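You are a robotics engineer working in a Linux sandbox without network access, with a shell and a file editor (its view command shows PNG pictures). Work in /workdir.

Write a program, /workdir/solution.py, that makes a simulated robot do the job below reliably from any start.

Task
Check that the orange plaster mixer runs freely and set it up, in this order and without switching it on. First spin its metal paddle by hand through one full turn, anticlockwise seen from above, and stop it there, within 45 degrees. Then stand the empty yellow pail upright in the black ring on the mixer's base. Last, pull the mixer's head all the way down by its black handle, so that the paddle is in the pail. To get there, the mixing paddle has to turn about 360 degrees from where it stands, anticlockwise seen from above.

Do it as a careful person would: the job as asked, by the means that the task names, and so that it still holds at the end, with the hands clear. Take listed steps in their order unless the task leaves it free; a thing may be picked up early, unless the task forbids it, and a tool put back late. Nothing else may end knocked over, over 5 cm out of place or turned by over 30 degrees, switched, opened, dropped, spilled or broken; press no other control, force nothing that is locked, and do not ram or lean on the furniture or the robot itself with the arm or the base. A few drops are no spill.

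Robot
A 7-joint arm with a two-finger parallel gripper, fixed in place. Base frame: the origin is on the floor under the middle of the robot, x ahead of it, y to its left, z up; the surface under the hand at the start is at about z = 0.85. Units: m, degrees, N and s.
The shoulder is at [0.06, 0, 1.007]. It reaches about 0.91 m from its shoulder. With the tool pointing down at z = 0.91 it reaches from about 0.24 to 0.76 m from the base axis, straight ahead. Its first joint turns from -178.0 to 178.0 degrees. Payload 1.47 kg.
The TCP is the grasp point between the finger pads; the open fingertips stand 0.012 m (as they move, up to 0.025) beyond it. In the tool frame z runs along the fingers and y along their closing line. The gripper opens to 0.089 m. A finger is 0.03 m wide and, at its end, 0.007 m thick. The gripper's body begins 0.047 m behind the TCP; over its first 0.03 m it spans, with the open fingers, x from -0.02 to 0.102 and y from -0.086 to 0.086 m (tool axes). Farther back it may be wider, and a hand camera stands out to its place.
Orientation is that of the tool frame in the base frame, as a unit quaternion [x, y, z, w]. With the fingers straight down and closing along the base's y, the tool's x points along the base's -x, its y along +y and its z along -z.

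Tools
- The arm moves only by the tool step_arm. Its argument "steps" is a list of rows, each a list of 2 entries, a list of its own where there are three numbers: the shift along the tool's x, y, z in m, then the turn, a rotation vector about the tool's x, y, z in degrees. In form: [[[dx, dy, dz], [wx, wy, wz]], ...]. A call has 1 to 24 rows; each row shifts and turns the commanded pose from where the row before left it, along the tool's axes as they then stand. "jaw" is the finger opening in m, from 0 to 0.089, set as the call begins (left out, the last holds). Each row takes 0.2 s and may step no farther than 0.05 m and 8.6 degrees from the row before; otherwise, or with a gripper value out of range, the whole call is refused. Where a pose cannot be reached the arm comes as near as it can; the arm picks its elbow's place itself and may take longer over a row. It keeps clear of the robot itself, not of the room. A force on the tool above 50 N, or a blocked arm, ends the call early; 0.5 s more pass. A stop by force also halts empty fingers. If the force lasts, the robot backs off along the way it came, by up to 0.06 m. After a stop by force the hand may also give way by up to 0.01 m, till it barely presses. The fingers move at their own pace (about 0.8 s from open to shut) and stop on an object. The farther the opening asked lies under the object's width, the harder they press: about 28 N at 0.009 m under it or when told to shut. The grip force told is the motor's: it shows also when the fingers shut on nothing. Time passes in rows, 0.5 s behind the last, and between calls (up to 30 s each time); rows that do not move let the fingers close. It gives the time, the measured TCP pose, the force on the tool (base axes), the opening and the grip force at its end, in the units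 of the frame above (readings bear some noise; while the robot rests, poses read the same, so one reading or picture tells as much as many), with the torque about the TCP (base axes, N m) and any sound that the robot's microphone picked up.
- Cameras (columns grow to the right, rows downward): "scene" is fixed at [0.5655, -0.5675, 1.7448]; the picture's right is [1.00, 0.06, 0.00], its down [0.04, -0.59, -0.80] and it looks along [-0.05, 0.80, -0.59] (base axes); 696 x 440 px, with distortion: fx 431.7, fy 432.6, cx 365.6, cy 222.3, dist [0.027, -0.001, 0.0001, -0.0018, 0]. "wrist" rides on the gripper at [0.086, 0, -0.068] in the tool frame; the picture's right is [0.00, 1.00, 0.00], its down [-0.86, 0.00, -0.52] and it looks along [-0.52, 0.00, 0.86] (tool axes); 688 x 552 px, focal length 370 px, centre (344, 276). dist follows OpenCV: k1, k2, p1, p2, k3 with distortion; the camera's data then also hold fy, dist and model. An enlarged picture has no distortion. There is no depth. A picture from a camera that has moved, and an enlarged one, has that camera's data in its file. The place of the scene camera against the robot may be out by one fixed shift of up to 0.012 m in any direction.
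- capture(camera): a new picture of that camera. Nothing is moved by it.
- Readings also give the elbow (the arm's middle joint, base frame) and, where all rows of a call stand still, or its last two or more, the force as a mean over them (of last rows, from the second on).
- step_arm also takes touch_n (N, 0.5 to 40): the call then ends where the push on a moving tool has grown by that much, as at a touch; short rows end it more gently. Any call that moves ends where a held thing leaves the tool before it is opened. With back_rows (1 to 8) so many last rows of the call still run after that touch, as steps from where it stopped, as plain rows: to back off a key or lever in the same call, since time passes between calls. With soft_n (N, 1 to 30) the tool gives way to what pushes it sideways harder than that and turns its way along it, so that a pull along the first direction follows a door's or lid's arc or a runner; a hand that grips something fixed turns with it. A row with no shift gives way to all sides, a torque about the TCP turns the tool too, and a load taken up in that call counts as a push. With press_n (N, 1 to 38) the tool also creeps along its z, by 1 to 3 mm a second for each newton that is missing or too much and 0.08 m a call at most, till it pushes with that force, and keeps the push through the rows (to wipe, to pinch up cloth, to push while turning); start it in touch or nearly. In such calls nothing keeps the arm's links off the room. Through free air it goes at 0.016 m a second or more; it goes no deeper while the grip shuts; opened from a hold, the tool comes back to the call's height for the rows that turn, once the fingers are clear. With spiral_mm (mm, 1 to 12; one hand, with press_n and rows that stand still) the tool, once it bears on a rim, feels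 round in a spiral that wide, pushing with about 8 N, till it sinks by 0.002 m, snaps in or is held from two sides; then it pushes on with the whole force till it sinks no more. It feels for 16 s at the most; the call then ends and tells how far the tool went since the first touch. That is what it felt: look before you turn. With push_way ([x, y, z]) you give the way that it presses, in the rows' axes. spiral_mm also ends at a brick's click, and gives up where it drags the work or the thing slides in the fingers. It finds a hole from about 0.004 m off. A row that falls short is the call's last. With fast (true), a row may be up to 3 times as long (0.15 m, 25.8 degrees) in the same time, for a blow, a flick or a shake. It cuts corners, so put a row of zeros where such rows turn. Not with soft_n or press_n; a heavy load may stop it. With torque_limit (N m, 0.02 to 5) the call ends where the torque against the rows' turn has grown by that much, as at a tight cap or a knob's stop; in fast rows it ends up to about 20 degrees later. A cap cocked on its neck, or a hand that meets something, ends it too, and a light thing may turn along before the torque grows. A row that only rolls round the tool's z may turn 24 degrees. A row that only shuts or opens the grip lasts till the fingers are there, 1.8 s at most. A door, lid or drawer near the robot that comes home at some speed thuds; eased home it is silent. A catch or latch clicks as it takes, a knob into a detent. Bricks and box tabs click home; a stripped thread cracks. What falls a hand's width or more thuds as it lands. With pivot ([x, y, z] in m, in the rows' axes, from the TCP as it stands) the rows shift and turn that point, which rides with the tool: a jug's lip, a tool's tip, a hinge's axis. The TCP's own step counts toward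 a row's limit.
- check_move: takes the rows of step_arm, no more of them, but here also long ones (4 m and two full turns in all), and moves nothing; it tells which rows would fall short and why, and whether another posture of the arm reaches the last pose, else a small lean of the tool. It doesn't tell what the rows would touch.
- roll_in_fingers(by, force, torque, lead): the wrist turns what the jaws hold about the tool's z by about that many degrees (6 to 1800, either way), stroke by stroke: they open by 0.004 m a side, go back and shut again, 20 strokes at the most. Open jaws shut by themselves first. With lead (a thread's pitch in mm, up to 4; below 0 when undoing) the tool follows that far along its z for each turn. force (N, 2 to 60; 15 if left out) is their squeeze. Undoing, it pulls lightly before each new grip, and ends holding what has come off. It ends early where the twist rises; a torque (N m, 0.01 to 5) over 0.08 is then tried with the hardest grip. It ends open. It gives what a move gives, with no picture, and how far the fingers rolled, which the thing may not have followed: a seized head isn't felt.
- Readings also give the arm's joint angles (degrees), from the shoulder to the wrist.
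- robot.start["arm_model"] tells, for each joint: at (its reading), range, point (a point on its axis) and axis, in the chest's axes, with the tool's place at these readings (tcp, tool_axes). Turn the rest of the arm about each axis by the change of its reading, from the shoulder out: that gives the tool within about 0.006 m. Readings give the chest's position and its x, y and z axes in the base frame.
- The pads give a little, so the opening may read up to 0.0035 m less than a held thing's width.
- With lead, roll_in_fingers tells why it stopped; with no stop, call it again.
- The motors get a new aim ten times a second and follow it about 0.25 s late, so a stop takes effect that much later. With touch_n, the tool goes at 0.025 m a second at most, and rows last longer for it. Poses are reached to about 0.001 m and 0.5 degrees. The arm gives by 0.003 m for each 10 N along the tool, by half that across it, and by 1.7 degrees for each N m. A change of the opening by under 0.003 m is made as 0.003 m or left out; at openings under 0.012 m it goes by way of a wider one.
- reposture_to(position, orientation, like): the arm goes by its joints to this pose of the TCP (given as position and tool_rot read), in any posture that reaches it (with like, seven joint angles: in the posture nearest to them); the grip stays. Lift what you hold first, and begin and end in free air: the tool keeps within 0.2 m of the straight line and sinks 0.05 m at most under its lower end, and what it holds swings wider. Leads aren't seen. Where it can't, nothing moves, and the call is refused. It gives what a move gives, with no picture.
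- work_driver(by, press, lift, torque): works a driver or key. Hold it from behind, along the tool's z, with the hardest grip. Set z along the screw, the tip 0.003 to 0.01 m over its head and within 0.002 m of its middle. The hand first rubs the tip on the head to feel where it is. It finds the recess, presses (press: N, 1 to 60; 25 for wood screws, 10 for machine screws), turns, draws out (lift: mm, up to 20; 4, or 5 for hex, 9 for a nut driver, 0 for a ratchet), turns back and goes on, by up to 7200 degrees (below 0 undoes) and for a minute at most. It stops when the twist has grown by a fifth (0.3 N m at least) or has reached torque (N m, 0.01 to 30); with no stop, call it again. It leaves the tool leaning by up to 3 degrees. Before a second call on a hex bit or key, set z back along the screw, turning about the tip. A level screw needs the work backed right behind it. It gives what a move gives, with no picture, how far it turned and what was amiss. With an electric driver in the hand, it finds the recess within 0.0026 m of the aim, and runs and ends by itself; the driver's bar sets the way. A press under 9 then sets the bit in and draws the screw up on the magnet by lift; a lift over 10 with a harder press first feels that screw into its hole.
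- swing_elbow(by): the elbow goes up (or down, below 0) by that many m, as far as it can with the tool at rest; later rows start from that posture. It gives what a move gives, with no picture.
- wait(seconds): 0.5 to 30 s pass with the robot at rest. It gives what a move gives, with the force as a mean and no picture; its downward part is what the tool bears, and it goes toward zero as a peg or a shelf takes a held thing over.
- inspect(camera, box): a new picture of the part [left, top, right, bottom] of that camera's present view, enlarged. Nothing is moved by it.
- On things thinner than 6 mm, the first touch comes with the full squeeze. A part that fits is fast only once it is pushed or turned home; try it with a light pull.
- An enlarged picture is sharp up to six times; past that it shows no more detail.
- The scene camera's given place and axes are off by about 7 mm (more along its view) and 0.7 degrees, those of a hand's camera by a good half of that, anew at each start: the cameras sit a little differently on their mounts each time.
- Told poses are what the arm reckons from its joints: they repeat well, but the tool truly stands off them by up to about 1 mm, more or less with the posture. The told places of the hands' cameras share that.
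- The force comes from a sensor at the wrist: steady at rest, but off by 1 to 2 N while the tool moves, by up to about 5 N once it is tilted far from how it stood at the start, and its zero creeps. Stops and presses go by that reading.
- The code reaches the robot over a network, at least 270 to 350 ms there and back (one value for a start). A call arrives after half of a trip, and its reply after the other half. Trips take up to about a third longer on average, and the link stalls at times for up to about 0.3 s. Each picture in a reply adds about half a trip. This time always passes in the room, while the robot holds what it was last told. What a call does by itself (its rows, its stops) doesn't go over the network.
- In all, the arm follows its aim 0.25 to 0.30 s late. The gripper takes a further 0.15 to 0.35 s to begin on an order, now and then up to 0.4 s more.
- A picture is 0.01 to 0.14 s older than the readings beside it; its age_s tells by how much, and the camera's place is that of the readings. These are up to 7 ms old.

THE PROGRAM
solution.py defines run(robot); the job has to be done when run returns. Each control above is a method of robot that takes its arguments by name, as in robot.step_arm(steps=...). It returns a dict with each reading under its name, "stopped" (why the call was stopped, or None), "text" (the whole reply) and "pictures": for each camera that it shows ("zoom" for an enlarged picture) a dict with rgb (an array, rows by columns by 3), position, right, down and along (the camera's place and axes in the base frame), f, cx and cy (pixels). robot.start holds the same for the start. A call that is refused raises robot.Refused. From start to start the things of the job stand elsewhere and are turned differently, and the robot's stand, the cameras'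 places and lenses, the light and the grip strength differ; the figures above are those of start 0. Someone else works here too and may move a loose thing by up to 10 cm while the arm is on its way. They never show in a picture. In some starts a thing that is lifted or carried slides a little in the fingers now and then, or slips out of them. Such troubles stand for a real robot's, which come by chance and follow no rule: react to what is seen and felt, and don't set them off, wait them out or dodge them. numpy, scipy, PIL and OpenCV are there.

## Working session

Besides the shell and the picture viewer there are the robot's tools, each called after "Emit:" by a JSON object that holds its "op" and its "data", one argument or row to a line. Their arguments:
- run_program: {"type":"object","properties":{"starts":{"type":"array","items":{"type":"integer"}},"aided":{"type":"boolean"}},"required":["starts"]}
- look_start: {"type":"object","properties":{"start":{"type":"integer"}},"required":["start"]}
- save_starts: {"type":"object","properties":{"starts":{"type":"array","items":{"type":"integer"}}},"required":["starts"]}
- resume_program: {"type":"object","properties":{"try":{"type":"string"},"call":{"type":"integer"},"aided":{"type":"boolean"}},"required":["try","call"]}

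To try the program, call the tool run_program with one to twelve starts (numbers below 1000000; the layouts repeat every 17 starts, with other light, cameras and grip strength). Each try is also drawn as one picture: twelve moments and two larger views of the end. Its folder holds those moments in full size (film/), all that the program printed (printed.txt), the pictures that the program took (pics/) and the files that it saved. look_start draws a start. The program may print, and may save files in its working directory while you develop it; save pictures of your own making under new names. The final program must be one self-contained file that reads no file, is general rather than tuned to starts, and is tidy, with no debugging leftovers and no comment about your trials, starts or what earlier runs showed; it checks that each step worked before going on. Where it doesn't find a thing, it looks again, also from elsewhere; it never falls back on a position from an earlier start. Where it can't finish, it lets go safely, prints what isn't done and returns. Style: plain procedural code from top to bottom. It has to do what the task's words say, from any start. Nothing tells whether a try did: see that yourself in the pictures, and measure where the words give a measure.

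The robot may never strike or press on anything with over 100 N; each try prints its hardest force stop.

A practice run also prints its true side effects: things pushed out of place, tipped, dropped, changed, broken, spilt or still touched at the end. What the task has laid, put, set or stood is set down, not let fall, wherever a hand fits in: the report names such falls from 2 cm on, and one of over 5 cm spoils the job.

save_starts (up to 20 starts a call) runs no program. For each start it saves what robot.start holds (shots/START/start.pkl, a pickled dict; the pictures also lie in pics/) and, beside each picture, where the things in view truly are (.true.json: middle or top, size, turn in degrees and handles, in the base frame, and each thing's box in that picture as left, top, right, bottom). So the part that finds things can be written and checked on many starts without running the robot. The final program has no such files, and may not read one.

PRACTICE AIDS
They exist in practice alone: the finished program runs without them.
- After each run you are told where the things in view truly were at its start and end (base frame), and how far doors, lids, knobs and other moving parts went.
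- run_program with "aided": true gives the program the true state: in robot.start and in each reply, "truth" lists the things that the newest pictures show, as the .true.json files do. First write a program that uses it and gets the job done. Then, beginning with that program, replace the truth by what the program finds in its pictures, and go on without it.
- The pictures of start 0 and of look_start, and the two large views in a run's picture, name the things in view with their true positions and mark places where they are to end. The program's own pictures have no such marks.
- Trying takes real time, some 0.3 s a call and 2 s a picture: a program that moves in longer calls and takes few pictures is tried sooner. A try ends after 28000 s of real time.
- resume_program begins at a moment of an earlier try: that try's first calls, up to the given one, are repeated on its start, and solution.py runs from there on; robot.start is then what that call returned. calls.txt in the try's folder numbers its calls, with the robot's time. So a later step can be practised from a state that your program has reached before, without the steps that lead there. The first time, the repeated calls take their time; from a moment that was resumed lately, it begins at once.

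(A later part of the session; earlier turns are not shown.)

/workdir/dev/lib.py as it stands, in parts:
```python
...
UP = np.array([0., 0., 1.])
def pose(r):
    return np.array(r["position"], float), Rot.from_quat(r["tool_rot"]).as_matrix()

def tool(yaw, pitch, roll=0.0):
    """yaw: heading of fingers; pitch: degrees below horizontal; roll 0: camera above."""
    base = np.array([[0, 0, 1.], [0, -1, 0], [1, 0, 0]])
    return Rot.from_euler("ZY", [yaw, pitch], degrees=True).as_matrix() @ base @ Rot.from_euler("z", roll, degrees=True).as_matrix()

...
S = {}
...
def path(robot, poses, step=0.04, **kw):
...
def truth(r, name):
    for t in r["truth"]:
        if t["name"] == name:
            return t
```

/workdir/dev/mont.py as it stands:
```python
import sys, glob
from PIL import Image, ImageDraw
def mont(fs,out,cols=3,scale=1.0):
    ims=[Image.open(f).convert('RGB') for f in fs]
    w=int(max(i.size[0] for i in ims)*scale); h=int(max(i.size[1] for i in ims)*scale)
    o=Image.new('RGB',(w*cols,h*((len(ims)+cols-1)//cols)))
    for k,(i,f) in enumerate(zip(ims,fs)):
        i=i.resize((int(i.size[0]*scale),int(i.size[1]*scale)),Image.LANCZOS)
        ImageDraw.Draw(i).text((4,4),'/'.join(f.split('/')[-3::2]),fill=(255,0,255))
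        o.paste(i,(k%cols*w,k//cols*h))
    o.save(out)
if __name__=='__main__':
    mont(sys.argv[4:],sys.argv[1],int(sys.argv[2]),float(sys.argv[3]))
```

View /workdir/pics/a.png

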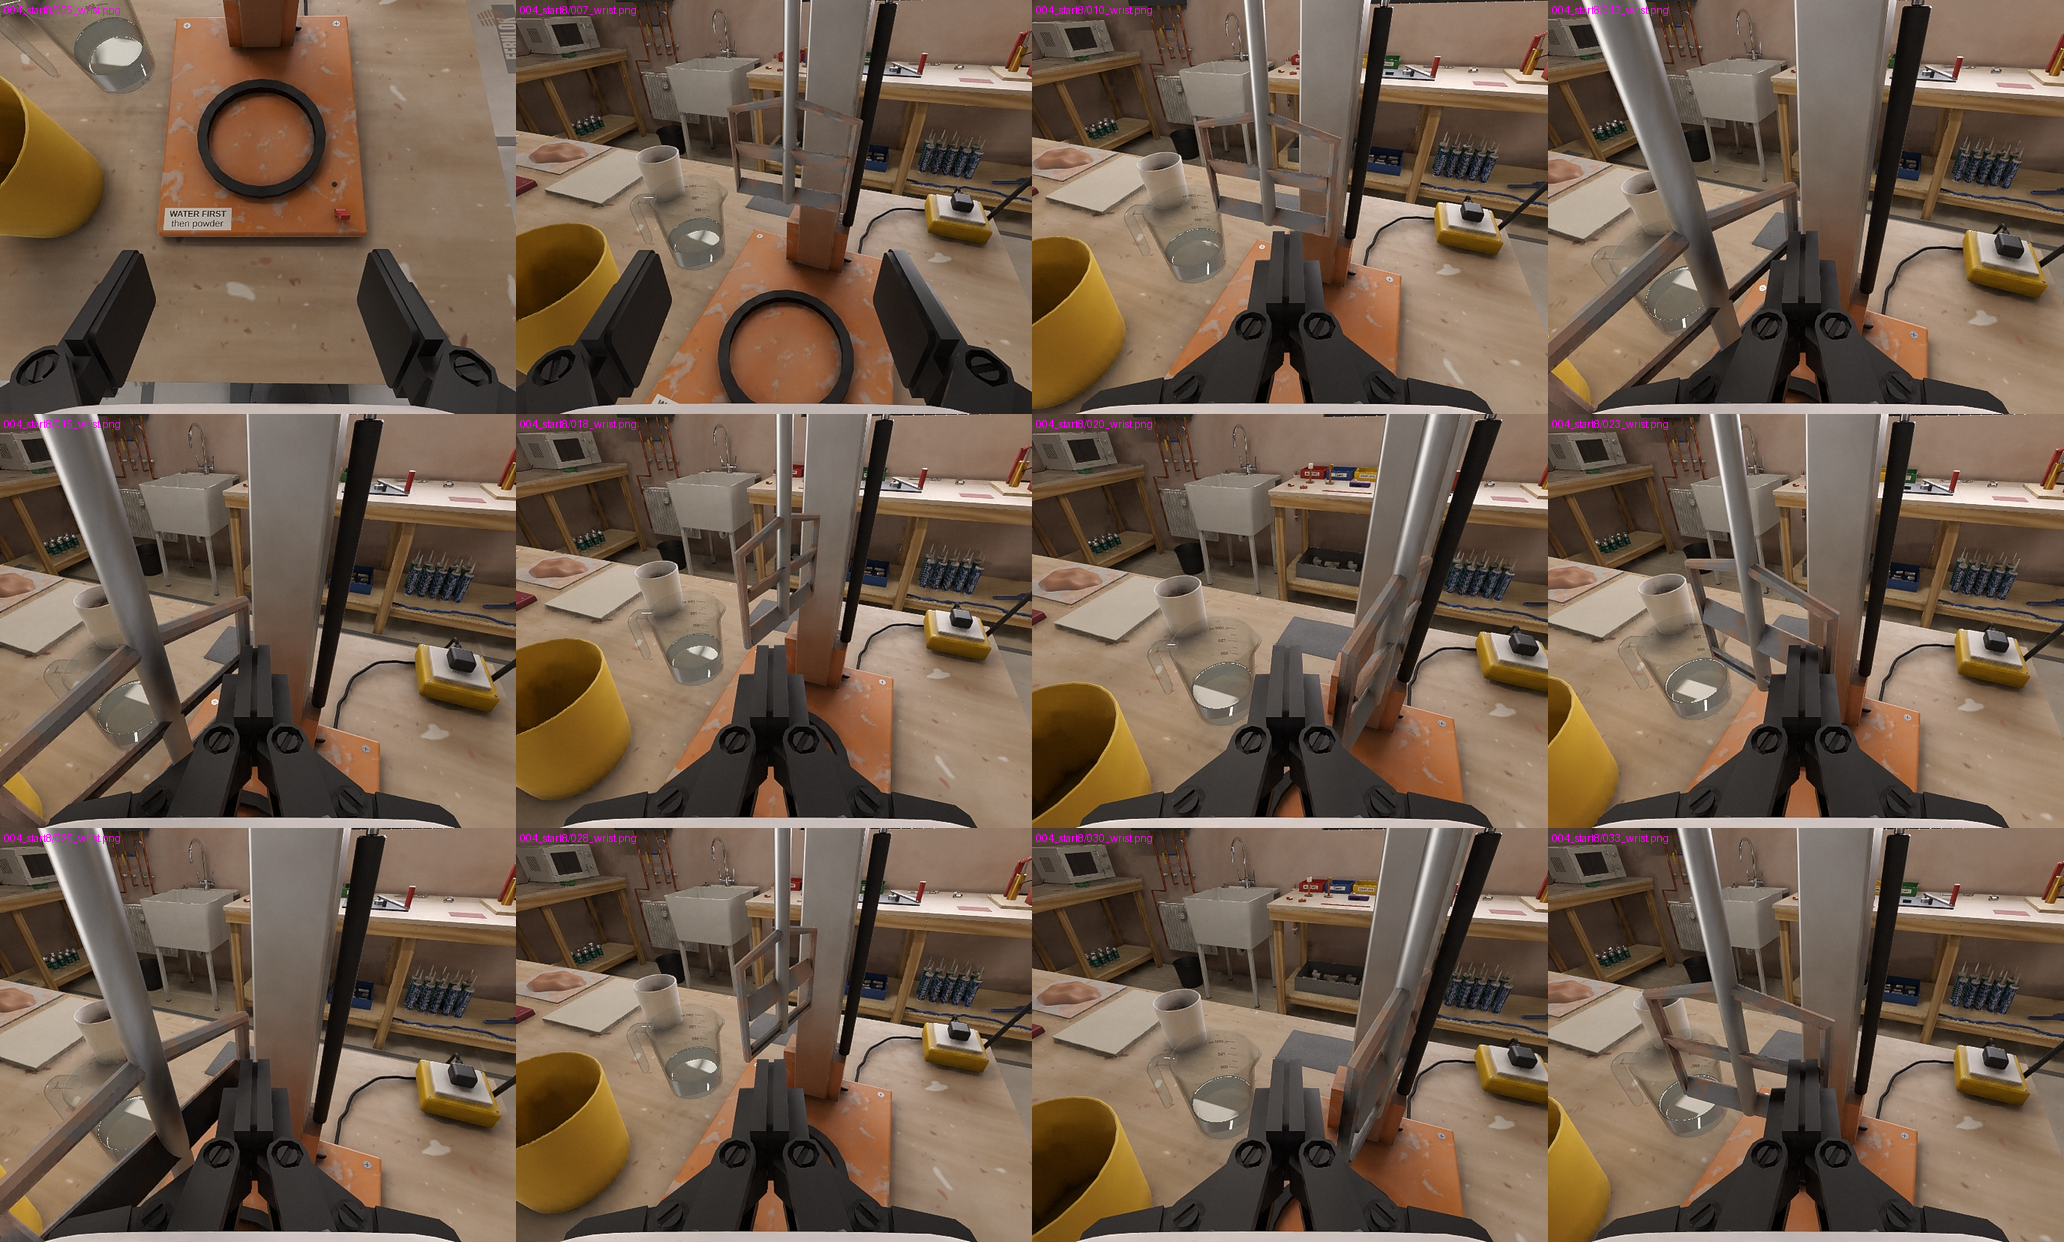

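View /workdir/runs/004_start8/film.png

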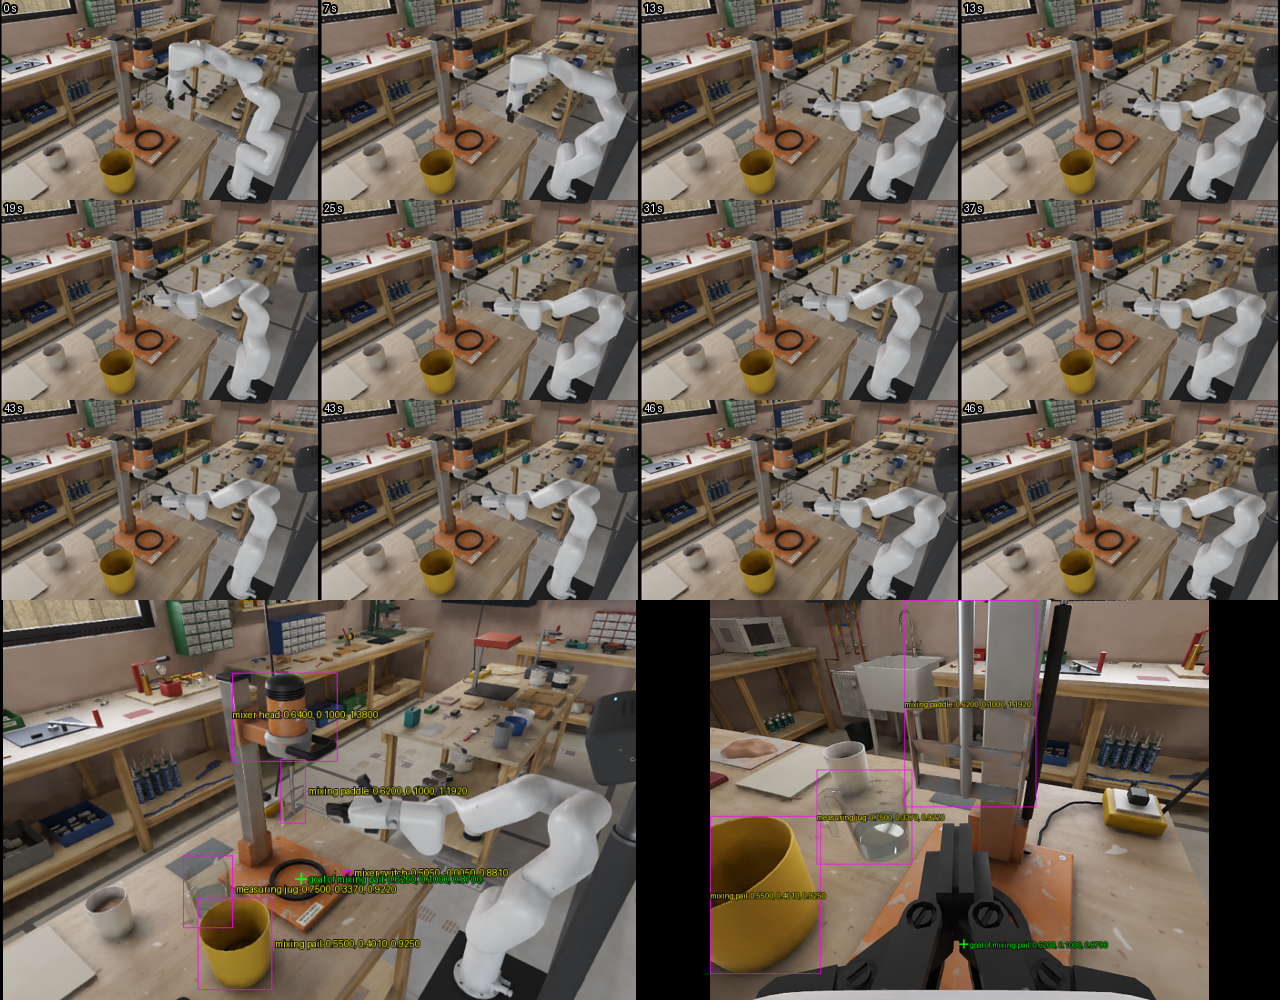

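```bash
cd /workdir; cat dev/lib.py > solution.py; cat >> solution.py <<'EOF'

def rim_grip(foot, heading, pitch=50, depth=0.014):
    t = np.array([np.cos(np.radians(heading)), np.sin(np.radians(heading)), 0])
    e = np.cross(UP, t)
    w = UP + 0.1 * e; w /= np.linalg.norm(w)
    c, s = np.cos(np.radians(pitch)), np.sin(np.radians(pitch))
    z, x = t * c - w * s, t * s + w * c
    return foot + UP * 0.15 + e * 0.083 - w * depth, np.column_stack([x, np.cross(z, x), z])

def run(robot):
    S["r"] = robot.start
    b = truth(robot.start, "mixer base")
    yaw = b["yaw"] + 90
    M = Rot.from_euler("z", yaw, degrees=True).as_matrix()
    o = np.array(b["top"][:2] + [0])
    at = lambda u, v, z: o + M @ [u, v, z]
    T = lambda h, p, r=0: tool(yaw + h, p, r)
    def see(name="mixing pail", cam="wrist"):
        r = robot.capture(camera=cam)
        t = truth(r, name)
        print(name, t and {k: t.get(k) for k in ("centre", "tilt", "now") if k in t})
        return t
    still = [[[0, 0, 0], [0, 0, 0]]]
    def rest(n=3, **kw):
        S["r"] = r = robot.step_arm(steps=still * n, **kw)
        print("rest", r["position"], r["force"], r["ft_torque"], r["opening"], r["gripper_force"])
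    p, R = pose(robot.start)
    l = M.T @ (p - o)
    path(robot, [(at(min(l[0], -0.31), l[1], l[2]), R)])
    path(robot, [(at(-0.31, 0, 1.2), T(0, 90, -90)), (at(-0.31, 0, 1.2), T(0, 90, 0))])
    path(robot, [(at(-0.2, 0, 1.12), T(0, 45))]); see()
    path(robot, [(at(-0.12, -0.03, 1.16), T(20, 5))]); see()
    path(robot, [(at(-0.17, 0.05, 1.16), T(25, 30))])
    c = np.array(truth(robot.start, "mixing pail")["centre"]); c[2] = 0.85
    R = T(45, 55)
    path(robot, [(c + UP * 0.25 - M @ [0.04, 0.04, 0], R)])
    c = np.array(see()["centre"]); c[2] = 0.85
    g, R = rim_grip(c, yaw + 45)
    path(robot, [(g + UP * 0.07, R)], jaw=0.06); see()
    path(robot, [(g, R)]); see(); rest()
    rest(1, jaw=0.0); rest(); see()
    path(robot, [(g + UP * 0.015, R)], step=0.01); rest(); see()
    path(robot, [(g + UP * 0.05, R)], step=0.01); rest(); see()
    g2, R2 = rim_grip(at(0, 0, 0.87), yaw + 45)
    path(robot, [(g2 + UP * 0.03, R2)], step=0.02); rest(); see(); see(cam="scene")
    path(robot, [(g2 - UP * 0.01, R2)], step=0.004, touch_n=5); rest(); see()
    rest(1, jaw=0.04); rest(); see()
    path(robot, [(g2 + UP * 0.045 - M @ [0.01, 0.01, 0], R2), (g2 + UP * 0.07 - M @ [0.1, 0.05, 0], R2)]); see()
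    Rh = T(0, 25, 90)
    path(robot, [(at(-0.22, 0, 1.2), T(0, 30)), (at(-0.22, 0, 1.36), T(0, 25))]); see("mixer head")
    path(robot, [(at(-0.111, 0, 1.345) - 0.09 * Rh[:, 2], Rh)], jaw=0.06); see("mixer head")
    path(robot, [(at(-0.111, 0, 1.345), Rh)], step=0.02); rest(); see("mixer head")
    rest(1, jaw=0.0); rest(); see("mixer head", "scene")
    for z in (1.335, 1.30, 1.24, 1.18, 1.13):
        path(robot, [(at(-0.111, 0, z), Rh)], step=0.01); rest(); see("mixer head")
    path(robot, [(at(-0.111, 0, 1.09), Rh)], step=0.004, touch_n=15); rest(); see("mixer head")
    rest(1, jaw=0.06); rest(); see("mixer head")
    p, R = pose(S["r"])
    path(robot, [(p - 0.1 * R[:, 2], R)]); robot.wait(seconds=3); see("mixer head")
    see("mixer head", "scene")
EOF
```

```text
(no output)
```

Emit:
{"op": "run_program", "data": {
  "starts": [0,8],
  "aided": true
}}

```text
start 0: the program ran to its end; ended at 104 s after 73 calls; force stops 0; side effects: none; picture: runs/005_start0/film.png
truly, at the start (base frame, m): mixing paddle middle [0.72, 0.05, 1.192], turned to 0.0 degrees (shut 0.0, open 360.0); mixing pail middle [0.526, 0.333, 0.925], turned -44.0 degrees; mixer base top [0.72, 0.05, 0.87], turned -90.0 degrees; mixer head middle [0.74, 0.05, 1.38], slid to 0.24 (shut 0.0, open 0.24); mixer switch middle [0.605, -0.055, 0.881], turned to -0.0 degrees (shut 0.0, open 50.0)
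truly, at the end (base frame, m): mixing paddle middle [0.72, 0.05, 1.192], turned to 0.0 degrees (shut 0.0, open 360.0); mixing pail middle [0.719, 0.048, 0.951], turned -42.0 degrees; mixer base top [0.72, 0.05, 0.87], turned -90.0 degrees; mixer head middle [0.74, 0.05, 1.38], slid to 0.24 (shut 0.0, open 0.24); mixer switch middle [0.605, -0.055, 0.881], turned to -0.0 degrees (shut 0.0, open 50.0)
truly, parts that move: mixing paddle turns from 0 (shut) to 360 (open) degrees: 0 at the start, 0 to 0 on the way, 0 at the end; mixer head slides from 0 (shut) to 240 (open) mm: 240 at the start, 240 to 240 on the way, 240 at the end; mixer switch turns from 0 (shut) to 50 (open) degrees: -0 at the start, -0 to -0 on the way, -0 at the end; kitchen scale tare button slides from 0 (shut) to 2 (open) mm: -0 at the start, -0 to -0 on the way, -0 at the end
, 1.3668] [1.4, 0.3, 0.9] [-0.03, 0.2, -0.04] 0.0 23.0
mixer head {'centre': [0.74, 0.05, 1.38], 'now': 0.24}
t 69.5 err [-0.0973  0.0003  0.0658] [-115.6, -45.9, 37.8, 77.7, -91.3, -87.7, 175.5] el [0.167, 0.15, 1.2409] F [1.3, 0.3, 1.4] 0.0 None ['out of reach, approached as far as the arm can: row 1 (row 1: joint 7 at its end (1 is at the shoulder); short by 0.009 m and 5.0 degrees)']
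rest [0.5115, 0.0503, 1.3659] [1.1, 0.5, 1.4] [-0.05, 0.26, -0.06] 0.0 23.0
mixer head {'centre': [0.74, 0.05, 1.38], 'now': 0.24}
t 72.5 err [-0.0968  0.0002  0.1235] [-114.4, -45.5, 38.2, 78.3, -92.4, -86.6, 175.2] el [0.164, 0.151, 1.2419] F [1.2, 0.1, 0.8] 0.0 None ['out of reach, approached as far as the arm can: row 1 (row 1: joint 7 at its end (1 is at the shoulder); short by 0.008 m and 3.0 degrees)']
rest [0.5123, 0.0504, 1.3636] [1.3, -0.1, 0.9] [-0.01, 0.19, 0.01] 0.0 22.6
mixer head {'centre': [0.74, 0.05, 1.38], 'now': 0.24}
t 75.6 err [-0.0944 -0.0005  0.1806] [-114.3, -45.8, 38.6, 79.1, -92.2, -86.3, 175.0] el [0.164, 0.1521, 1.2411] F [1.1, 0.3, 1.2] 0.0 None ['out of reach, approached as far as the arm can: row 1 (row 1: joint 7 at its end (1 is at the shoulder); short by 0.006 m and 2.0 degrees)']
rest [0.5144, 0.0494, 1.3607] [1.0, 0.5, 1.1] [-0.05, 0.21, -0.06] 0.0 22.6
mixer head {'centre': [0.74, 0.05, 1.38], 'now': 0.24}
t 79.7 err [-0.0888 -0.0033  0.2191] [-112.5, -46.3, 39.6, 82.4, -93.1, -84.2, 175.3] el [0.1608, 0.1571, 1.239] F [1.3, 0.1, 0.9] 0.0 None []
rest [0.52, 0.0466, 1.3492] [1.3, -0.1, 1.1] [0.0, 0.22, 0.01] 0.0 22.8
mixer head {'centre': [0.74, 0.05, 1.38], 'now': 0.24}
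t 92.1 err [-0.0394 -0.0334  0.1307] [-100.9, -46.8, 50.5, 111.3, -89.8, -64.9, 175.5] el [0.136, 0.1801, 1.232] F [1.2, 0.1, 0.9] 0.0 None []
rest [0.5696, 0.0166, 1.2211] [1.2, 0.4, 1.2] [-0.05, 0.24, -0.05] 0.0 22.7
mixer head {'centre': [0.74, 0.05, 1.38], 'now': 0.24}
rest [0.5696, 0.0166, 1.2211] [1.1, 0.5, 1.0] [-0.05, 0.2, -0.06] 0.0595 0.0
rest [0.5696, 0.0166, 1.2211] [1.3, 0.4, 1.0] [-0.05, 0.21, -0.05] 0.0595 0.1
mixer head {'centre': [0.74, 0.05, 1.38], 'now': 0.24}
t 98.9 err [ 0.0804  0.0014 -0.0398] [-102.7, -49.6, 48.5, 112.3, -88.1, -68.9, 175.4] el [0.1421, 0.1869, 1.223] F [1.6, 0.3, 0.9] 0.0595 None ['out of reach, approached as far as the arm can: row 1 (row 1: joint 7 at its end (1 is at the shoulder); short by 0.024 m and 0.0 degrees)']
mixer head {'centre': [0.74, 0.05, 1.38], 'now': 0.24}
mixer head {'centre': [0.74, 0.05, 1.38], 'now': 0.24}

start 8: the program ran to its end; ended at 105 s after 70 calls; force stops 0; side effects: none; picture: runs/005_start8/film.png
truly, at the start (base frame, m): mixing paddle middle [0.62, 0.1, 1.192], turned to 0.0 degrees (shut 0.0, open 360.0); mixing pail middle [0.55, 0.401, 0.925], turned 176.0 degrees; mixer base top [0.62, 0.1, 0.87], turned -90.0 degrees; mixer head middle [0.64, 0.1, 1.38], slid to 0.24 (shut 0.0, open 0.24); mixer switch middle [0.505, -0.005, 0.881], turned to -0.0 degrees (shut 0.0, open 50.0)
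truly, at the end (base frame, m): mixing paddle middle [0.62, 0.1, 0.956], turned to 0.1 degrees (shut 0.0, open 360.0); mixing pail middle [0.616, 0.099, 0.951], turned 178.0 degrees; mixer head middle [0.64, 0.1, 1.144], slid to 0.0045 (shut 0.0, open 0.24); mixer switch middle [0.505, -0.005, 0.881], turned to -0.0 degrees (shut 0.0, open 50.0)
truly, parts that move: mixing paddle turns from 0 (shut) to 360 (open) degrees: 0 at the start, 0 to 0.1 on the way, 0.1 at the end; mixer head slides from 0 (shut) to 240 (open) mm: 240 at the start, 4.5 to 240 on the way, 4.5 at the end; mixer switch turns from 0 (shut) to 50 (open) degrees: -0 at the start, -0 to -0 on the way, -0 at the end; kitchen scale tare button slides from 0 (shut) to 2 (open) mm: -0 at the start, -0 to -0 on the way, -0 at the end

rest [0.509, 0.0998, 1.3451] [1.4, -0.2, 2.0] [-0.27, 0.09, 0.1] 0.0196 23.6
rest [0.509, 0.0998, 1.3451] [0.5, -0.6, 2.1] [-0.23, 0.16, 0.2] 0.0196 24.4
mixer head {'centre': [0.64, 0.1, 1.38], 'now': 0.24}
t 70.3 err [-0.0001 -0.0002  0.0052] [-14.0, -39.2, 20.4, 121.4, 7.1, 30.8, 96.0] el [-0.078, 0.0529, 1.2649] F [4.6, -0.6, 9.7] 0.0196 None []
rest [0.5089, 0.0998, 1.3401] [4.6, -0.7, 9.5] [-0.35, 0.18, 0.3] 0.0196 23.4
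mixer head {'centre': [0.64, 0.1, 1.375], 'now': 0.2353}
t 74.3 err [ 0.     -0.0002  0.0005] [-13.8, -41.3, 21.6, 129.0, 7.7, 25.4, 96.7] el [-0.088, 0.0559, 1.259] F [5.5, -2.6, 10.1] 0.0196 None []
rest [0.509, 0.0998, 1.3003] [5.4, -2.5, 9.9] [-0.4, 0.07, 0.33] 0.0196 23.6
mixer head {'centre': [0.64, 0.1, 1.335], 'now': 0.1952}
t 78.7 err [-0.0002 -0.0002  0.0003] [-13.3, -43.1, 23.6, 139.6, 8.8, 16.3, 97.5] el [-0.0959, 0.0589, 1.2539] F [6.0, -3.3, 9.8] 0.0196 None []
rest [0.5088, 0.0998, 1.2403] [5.6, -3.4, 9.6] [-0.52, 0.05, 0.2] 0.0196 24.1
mixer head {'centre': [0.64, 0.1, 1.275], 'now': 0.1352}
t 83.1 err [ 0.0001 -0.0002  0.0013] [-13.3, -42.8, 26.4, 148.9, 10.2, 6.3, 98.5] el [-0.0951, 0.0607, 1.2538] F [4.2, -5.5, 10.7] 0.0196 None []
rest [0.5091, 0.0998, 1.1811] [4.3, -5.5, 10.7] [-0.72, -0.08, 0.09] 0.0196 24.0
mixer head {'centre': [0.64, 0.1, 1.216], 'now': 0.076}
t 87.3 err [-0.0002 -0.0003 -0.0001] [-14.2, -40.4, 30.0, 155.6, 11.4, -2.8, 99.9] el [-0.0839, 0.063, 1.26] F [4.3, -7.4, 10.8] 0.02 None []
rest [0.5087, 0.0998, 1.1296] [3.9, -7.1, 10.0] [-0.76, -0.18, -0.03] 0.02 24.5
mixer head {'centre': [0.64, 0.1, 1.164], 'now': 0.0245}
t 92.2 err [ 0.     -0.0001  0.0193] [-14.9, -38.5, 32.1, 158.5, 12.0, -8.6, 99.9] el [-0.0752, 0.0649, 1.2641] F [0.5, -0.8, 2.3] 0.0196 stopped in row 10: the force on the tool changed by as much as was asked; the commanded pose now lies on the row's line, as far along as the tool got []
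rest [0.509, 0.0999, 1.1094] [0.5, -0.6, 1.1] [-0.49, -0.08, -0.28] 0.0196 23.6
mixer head {'centre': [0.64, 0.1, 1.144], 'now': 0.0045}
rest [0.5091, 0.1, 1.1092] [0.4, 0.2, 0.1] [-0.04, 0.05, -0.1] 0.0596 0.1
rest [0.5091, 0.1, 1.1092] [0.4, 0.1, 0.1] [-0.04, 0.05, -0.09] 0.0596 0.1
mixer head {'centre': [0.64, 0.1, 1.144], 'now': 0.0045}
t 99.7 err [-0.0001  0.0009 -0.0008] [-4.1, -65.9, 25.2, 164.3, 14.7, 14.5, 99.6] el [-0.1859, 0.0401, 1.17] F [-0.2, -0.1, 0.0] 0.0596 None []
mixer head {'centre': [0.64, 0.1, 1.144], 'now': 0.0045}
mixer head {'centre': [0.64, 0.1, 1.144], 'now': 0.0045}
```

```bash
cd /workdir; cut -c1-260 runs/005_start0/printed.txt | head -52; echo; cut -c1-260 runs/005_start8/printed.txt | head -48;  fs=$(ls runs/005_start8/pics/*.png | tail -n +5); python3 dev/mont.py pics/a.png 4 0.75 $(echo "$fs" | head -16)
```

```text
t 0.9 err [-0.0005 -0.0001 -0.0001] [100.3, -38.8, -48.2, 86.3, -31.9, 117.7, -136.9] el [0.127, -0.1471, 1.2571] F [0.0, 0.1, 0.5] 0.0887 None []
t 6.6 err [0.0002 0.0002 0.0002] [51.2, -22.2, -30.4, 96.0, -11.2, 103.3, 20.3] el [0.038, -0.0698, 1.2951] F [-0.2, 0.4, -0.4] 0.0887 None []
t 8.6 err [0.0007 0.0004 0.0008] [39.9, -36.5, -27.4, 139.1, -43.3, 34.9, 38.0] el [-0.03, -0.1058, 1.2699] F [1.5, -0.2, 0.7] 0.0887 None []
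mixing pail {'centre': [0.526, 0.333, 0.925], 'tilt': 0}
t 11.2 err [-0.0002 -0.0002 -0.0004] [15.5, -3.8, -33.2, 137.8, -51.6, -50.5, 32.3] el [0.091, -0.021, 1.302] F [1.9, -0.3, 0.5] 0.0887 None []
mixing pail {'centre': [0.526, 0.333, 0.925], 'tilt': 0}
t 13.5 err [-0.0003  0.0004  0.0007] [9.3, -12.3, -14.0, 113.0, -132.3, -32.5, 119.0] el [0.049, -0.015, 1.3039] F [1.5, -0.5, 0.2] 0.0887 None []
t 15.6 err [-0.0012 -0.0003  0.    ] [16.8, 8.9, 15.0, 85.0, -172.9, -53.0, 163.4] el [0.147, 0.0411, 1.2893] F [1.0, 0.1, 0.5] 0.0887 None []
mixing pail {'centre': [0.526, 0.333, 0.925], 'tilt': 0}
t 18.2 err [-0.0001 -0.0001  0.0004] [70.7, 13.5, -30.7, 89.1, -173.6, -38.7, 172.4] el [0.1219, 0.0971, 1.281] F [1.2, 0.3, 0.4] 0.0598 None []
mixing pail {'centre': [0.526, 0.333, 0.925], 'tilt': 0}
t 20.1 err [ 0.0009 -0.0009 -0.0002] [77.6, 16.2, -39.9, 99.1, -164.3, -28.7, 164.7] el [0.1189, 0.1102, 1.277] F [1.2, 0.5, 0.4] 0.0598 None []
mixing pail {'centre': [0.526, 0.333, 0.925], 'tilt': 0}
rest [0.4683, 0.3907, 0.9861] [1.4, 0.4, 0.3] [-0.06, 0.18, 0.05] 0.0598 0.1
rest [0.4683, 0.3907, 0.986] [1.2, 0.2, 0.3] [-0.02, 0.19, 0.02] 0.0099 28.5
rest [0.4683, 0.3907, 0.986] [1.1, 0.1, 0.2] [0.0, 0.19, 0.03] 0.0099 28.1
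mixing pail {'centre': [0.526, 0.339, 0.927], 'tilt': 1}
t 28.1 err [-0.0005  0.0004  0.0002] [80.1, 15.8, -42.0, 97.5, -166.1, -30.5, 166.7] el [0.115, 0.1099, 1.2779] F [1.4, 0.1, -1.3] 0.0099 None []
rest [0.4676, 0.3913, 1.0012] [1.5, 0.2, -1.2] [0.04, 0.27, 0.07] 0.0099 28.2
mixing pail {'centre': [0.527, 0.339, 0.943], 'tilt': 2}
t 31.7 err [ 0.0001 -0.0004  0.0002] [86.2, 16.9, -52.0, 93.0, -159.6, -36.7, 160.9] el [0.109, 0.1129, 1.2779] F [1.4, 0.4, -1.1] 0.0099 None []
rest [0.4684, 0.3903, 1.0362] [1.4, 0.2, -1.2] [0.03, 0.26, 0.06] 0.0099 27.3
mixing pail {'centre': [0.527, 0.339, 0.977], 'tilt': 2}
t 38.1 err [-0.0004  0.0001 -0.0001] [25.1, 35.4, -46.3, 73.7, -116.8, -62.9, 100.9] el [0.2569, 0.05, 1.225] F [1.3, -0.2, -0.8] 0.0095 None []
rest [0.6618, 0.1076, 1.0361] [1.2, 0.0, -1.1] [0.05, 0.25, 0.07] 0.0099 27.0
mixing pail {'centre': [0.721, 0.055, 0.975], 'tilt': 2}
mixing pail {'centre': [0.721, 0.055, 0.975], 'tilt': 2}
t 43.0 err [-0.0005 -0.0006  0.0218] [25.8, 34.5, -45.6, 78.4, -115.9, -59.5, 97.8] el [0.253, 0.0521, 1.2278] F [1.6, 0.3, 0.0] 0.0095 stopped in row 8: the force on the tool changed by as much as was asked; the commanded pose now lies on the row's line, as f
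rest [0.6618, 0.107, 1.0179] [1.6, 0.4, -0.1] [0.05, 0.13, 0.04] 0.0095 27.5
mixing pail {'centre': [0.721, 0.054, 0.958], 'tilt': 2}
rest [0.6619, 0.108, 1.018] [1.4, 0.1, 0.3] [-0.03, 0.18, 0.07] 0.0401 0.1
rest [0.6619, 0.1079, 1.0181] [1.4, 0.1, 0.3] [-0.03, 0.18, 0.07] 0.0401 0.0
mixing pail {'centre': [0.719, 0.048, 0.951], 'tilt': 5}
t 50.4 err [-0.0004 -0.0006 -0.0007] [34.1, 11.8, -52.1, 97.3, -130.1, -58.5, 96.4] el [0.1591, 0.017, 1.2869] F [1.0, 0.5, 0.6] 0.0401 None []
mixing pail {'centre': [0.719, 0.048, 0.951], 'tilt': 5}
t 55.8 err [-0.0004  0.0003  0.0001] [-85.4, -32.7, 40.5, 79.7, -120.8, -67.6, 148.5] el [0.084, 0.1269, 1.2749] F [1.4, 0.2, 0.3] 0.0401 None []
mixer head {'centre': [0.74, 0.05, 1.38], 'now': 0.24}
t 58.2 err [-0.0166  0.0005 -0.0151] [-115.9, -45.9, 37.5, 77.0, -91.3, -87.9, 175.6] el [0.1679, 0.1489, 1.2412] F [1.5, 0.6, 1.0] 0.0598 None ['out of reach, approached as far as the arm can: row 5 (row 5: joint 7 at its end (1 is at the shoulder); short by 
mixer head {'centre': [0.74, 0.05, 1.38], 'now': 0.24}
t 59.8 err [-0.0986  0.0004  0.0227] [-115.8, -45.8, 37.5, 77.2, -91.3, -87.9, 175.4] el [0.1671, 0.149, 1.2411] F [1.2, 0.4, 0.9] 0.0598 None ['out of reach, approached as far as the arm can: row 1 (row 1: joint 7 at its end (1 is at the shoulder); short by 0
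rest [0.5104, 0.0504, 1.3677] [1.1, 0.4, 0.9] [-0.03, 0.19, -0.05] 0.0598 0.1
mixer head {'centre': [0.74, 0.05, 1.38], 'now': 0.24}
rest [0.5104, 0.0504, 1.3677] [1.1, 0.4, 1.0] [-0.03, 0.2, -0.05] 0.0 22.4
rest [0.5104, 0.0504, 1.3677] [1.1, 0.4, 0.9] [-0.04, 0.19, -0.06] 0.0 22.9
mixer head {'centre': [0.74, 0.05, 1.38], 'now': 0.24}
t 66.5 err [-0.0978  0.0004  0.0319] [-114.4, -45.1, 38.2, 77.3, -92.8, -86.6, 175.3] el [0.163, 0.149, 1.2429] F [1.4, 0.3, 0.9] 0.0 None ['out of reach, approached as far as the arm can: row 1 (row 1: joint 7 at its end (1 is at the shoulder); short by 0.008
rest [0.5113, 0.0505, 1.3668] [1.4, 0.3, 0.9] [-0.03, 0.2, -0.04] 0.0 23.0
mixer head {'centre': [0.74, 0.05, 1.38], 'now': 0.24}
t 69.5 err [-0.0973  0.0003  0.0658] [-115.6, -45.9, 37.8, 77.7, -91.3, -87.7, 175.5] el [0.167, 0.15, 1.2409] F [1.3, 0.3, 1.4] 0.0 None ['out of reach, approached as far as the arm can: row 1 (row 1: joint 7 at its end (1 is at the shoulder); short by 0.009 
rest [0.5115, 0.0503, 1.3659] [1.1, 0.5, 1.4] [-0.05, 0.26, -0.06] 0.0 23.0
mixer head {'centre': [0.74, 0.05, 1.38], 'now': 0.24}
t 72.5 err [-0.0968  0.0002  0.1235] [-114.4, -45.5, 38.2, 78.3, -92.4, -86.6, 175.2] el [0.164, 0.151, 1.2419] F [1.2, 0.1, 0.8] 0.0 None ['out of reach, approached as far as the arm can: row 1 (row 1: joint 7 at its end (1 is at the shoulder); short by 0.008

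t 1.5 err [-0.0007 -0.0006  0.    ] [75.7, -37.7, -26.3, 99.4, -17.6, 114.3, -133.1] el [0.048, -0.143, 1.2681] F [0.2, 0.2, 0.4] 0.0888 None []
t 7.2 err [ 0.0003  0.0007 -0.0005] [23.2, -32.7, -0.8, 107.5, -0.3, 105.7, 22.5] el [-0.0449, -0.046, 1.282] F [0.2, 0.4, 0.1] 0.0888 None []
t 9.5 err [0.0005 0.0004 0.0008] [17.2, -52.1, 3.4, 151.6, -18.3, 38.8, 30.0] el [-0.1309, -0.056, 1.228] F [0.2, 0.2, 0.0] 0.0888 None []
mixing pail {'centre': [0.55, 0.401, 0.925], 'tilt': 0}
t 12.1 err [-0.0005 -0.0007  0.0004] [20.1, -30.9, -25.5, 162.0, -33.4, -38.4, 11.9] el [-0.035, -0.0591, 1.283] F [-0.1, 0.0, 0.9] 0.0888 None []
mixing pail {'centre': [0.55, 0.401, 0.925], 'tilt': 0}
t 14.4 err [-0.0005  0.0006  0.    ] [41.1, -50.8, -21.1, 152.9, -35.1, 17.7, 20.6] el [-0.075, -0.1429, 1.23] F [0.7, 0.4, 0.0] 0.0888 None []
t 17.4 err [ 0.001  -0.0012  0.0009] [74.9, -6.5, -35.9, 115.0, 0.3, 35.5, -6.9] el [0.0921, 0.0009, 1.3031] F [0.3, 0.7, 0.2] 0.0888 None []
mixing pail {'centre': [0.55, 0.401, 0.925], 'tilt': 0}
t 19.6 err [-0.0006  0.0012 -0.0006] [76.8, 5.7, -30.1, 114.0, -9.4, 21.4, 8.1] el [0.1021, 0.0661, 1.2941] F [0.0, 0.2, 0.3] 0.0599 None []
mixing pail {'centre': [0.55, 0.401, 0.925], 'tilt': 0}
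t 21.6 err [ 0.0013 -0.0009  0.001 ] [78.1, 11.4, -32.1, 120.1, -3.9, 10.3, 5.1] el [0.108, 0.0941, 1.2849] F [0.4, 0.1, 0.2] 0.0599 None []
mixing pail {'centre': [0.55, 0.401, 0.925], 'tilt': 0}
rest [0.4933, 0.4591, 0.9862] [0.3, 0.3, 0.1] [-0.1, 0.01, -0.07] 0.0599 0.1
rest [0.4927, 0.4596, 0.9862] [0.1, 0.2, 0.4] [-0.01, 0.07, -0.05] 0.0085 23.6
rest [0.4927, 0.4596, 0.9862] [0.0, 0.3, 0.3] [-0.01, 0.06, -0.06] 0.0085 24.0
mixing pail {'centre': [0.551, 0.408, 0.927], 'tilt': 1}
t 30.0 err [-0.0011 -0.     -0.0008] [79.1, 10.0, -32.8, 119.1, -5.8, 12.7, 6.8] el [0.106, 0.087, 1.288] F [0.1, 0.0, -1.3] 0.0085 None []
rest [0.4916, 0.4584, 1.0001] [0.3, 0.2, -1.5] [0.01, 0.08, -0.05] 0.0085 23.7
mixing pail {'centre': [0.55, 0.406, 0.941], 'tilt': 2}
t 33.9 err [0.0012 0.0004 0.0011] [79.3, 7.2, -33.0, 115.7, -7.4, 18.5, 7.1] el [0.1031, 0.074, 1.292] F [0.4, 0.2, -1.1] 0.0085 None []
rest [0.4935, 0.4589, 1.0368] [0.5, 0.2, -1.3] [0.0, 0.11, -0.04] 0.0085 23.9
mixing pail {'centre': [0.552, 0.406, 0.978], 'tilt': 2}
t 40.1 err [ 0.0001  0.0003 -0.0009] [72.2, -22.3, -55.7, 135.3, -5.5, 20.3, -30.2] el [0.076, -0.0929, 1.289] F [0.2, 0.5, -1.2] 0.0081 None []
rest [0.5625, 0.1578, 1.0352] [-0.1, 0.2, -1.2] [-0.02, 0.07, -0.08] 0.0081 23.6
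mixing pail {'centre': [0.621, 0.105, 0.976], 'tilt': 2}
mixing pail {'centre': [0.621, 0.105, 0.976], 'tilt': 2}
t 45.1 err [ 0.0004 -0.0006  0.0211] [74.3, -21.3, -58.4, 137.3, -4.0, 16.7, -32.1] el [0.0811, -0.09, 1.29] F [0.1, -0.2, -0.9] 0.0081 stopped in row 7: the force on the tool changed by as much as was asked; the commanded pose now lies on the row's line, as f
rest [0.5629, 0.1571, 1.0176] [0.2, -0.2, -1.2] [0.04, 0.09, -0.03] 0.0081 24.1
mixing pail {'centre': [0.622, 0.105, 0.958], 'tilt': 2}
rest [0.5627, 0.1577, 1.0179] [0.2, 0.2, -0.1] [-0.06, -0.01, -0.06] 0.0396 0.0
rest [0.5627, 0.1577, 1.0178] [0.1, 0.1, 0.0] [-0.05, -0.02, -0.05] 0.0396 0.0
mixing pail {'centre': [0.617, 0.098, 0.951], 'tilt': 5}
t 52.7 err [-0.0007 -0.0006 -0.0004] [47.9, -46.5, -34.7, 148.2, -16.1, 34.1, -23.0] el [-0.04, -0.1559, 1.24] F [0.2, 0.2, -0.2] 0.0396 None []
mixing pail {'centre': [0.617, 0.098, 0.951], 'tilt': 5}
t 56.6 err [ 0.0021 -0.0004  0.0008] [13.0, -51.9, 6.8, 124.1, -17.9, 46.9, 25.0] el [-0.135, -0.039, 1.2289] F [0.0, -0.1, 0.3] 0.0396 None []
mixer head {'centre': [0.64, 0.1, 1.38], 'now': 0.24}
t 60.5 err [ 0.0004  0.0001 -0.0003] [-10.9, -49.9, 16.6, 119.3, 7.6, 43.6, 96.2] el [-0.1251, 0.0511, 1.234] F [0.7, -0.1, -0.2] 0.0596 None []
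mixer head {'centre': [0.64, 0.1, 1.38], 'now': 0.24}
t 63.1 err [ 0.0001 -0.0002 -0.0004] [-14.3, -38.7, 20.5, 120.0, 7.0, 32.2, 96.4] el [-0.0759, 0.0542, 1.2661] F [0.0, 0.2, -0.1] 0.0596 None []
rest [0.5089, 0.0999, 1.3447] [0.1, 0.2, 0.0] [-0.05, 0.0, -0.09] 0.0596 0.0
mixer head {'centre': [0.64, 0.1, 1.38], 'now': 0.24}
rest [0.509, 0.0998, 1.3451] [1.4, -0.2, 2.0] [-0.27, 0.09, 0.1] 0.0196 23.6
rest [0.509, 0.0998, 1.3451] [0.5, -0.6, 2.1] [-0.23, 0.16, 0.2] 0.0196 24.4
mixer head {'centre': [0.64, 0.1, 1.38], 'now': 0.24}
t 70.3 err [-0.0001 -0.0002  0.0052] [-14.0, -39.2, 20.4, 121.4, 7.1, 30.8, 96.0] el [-0.078, 0.0529, 1.2649] F [4.6, -0.6, 9.7] 0.0196 None []
rest [0.5089, 0.0998, 1.3401] [4.6, -0.7, 9.5] [-0.35, 0.18, 0.3] 0.0196 23.4
mixer head {'centre': [0.64, 0.1, 1.375], 'now': 0.2353}
```

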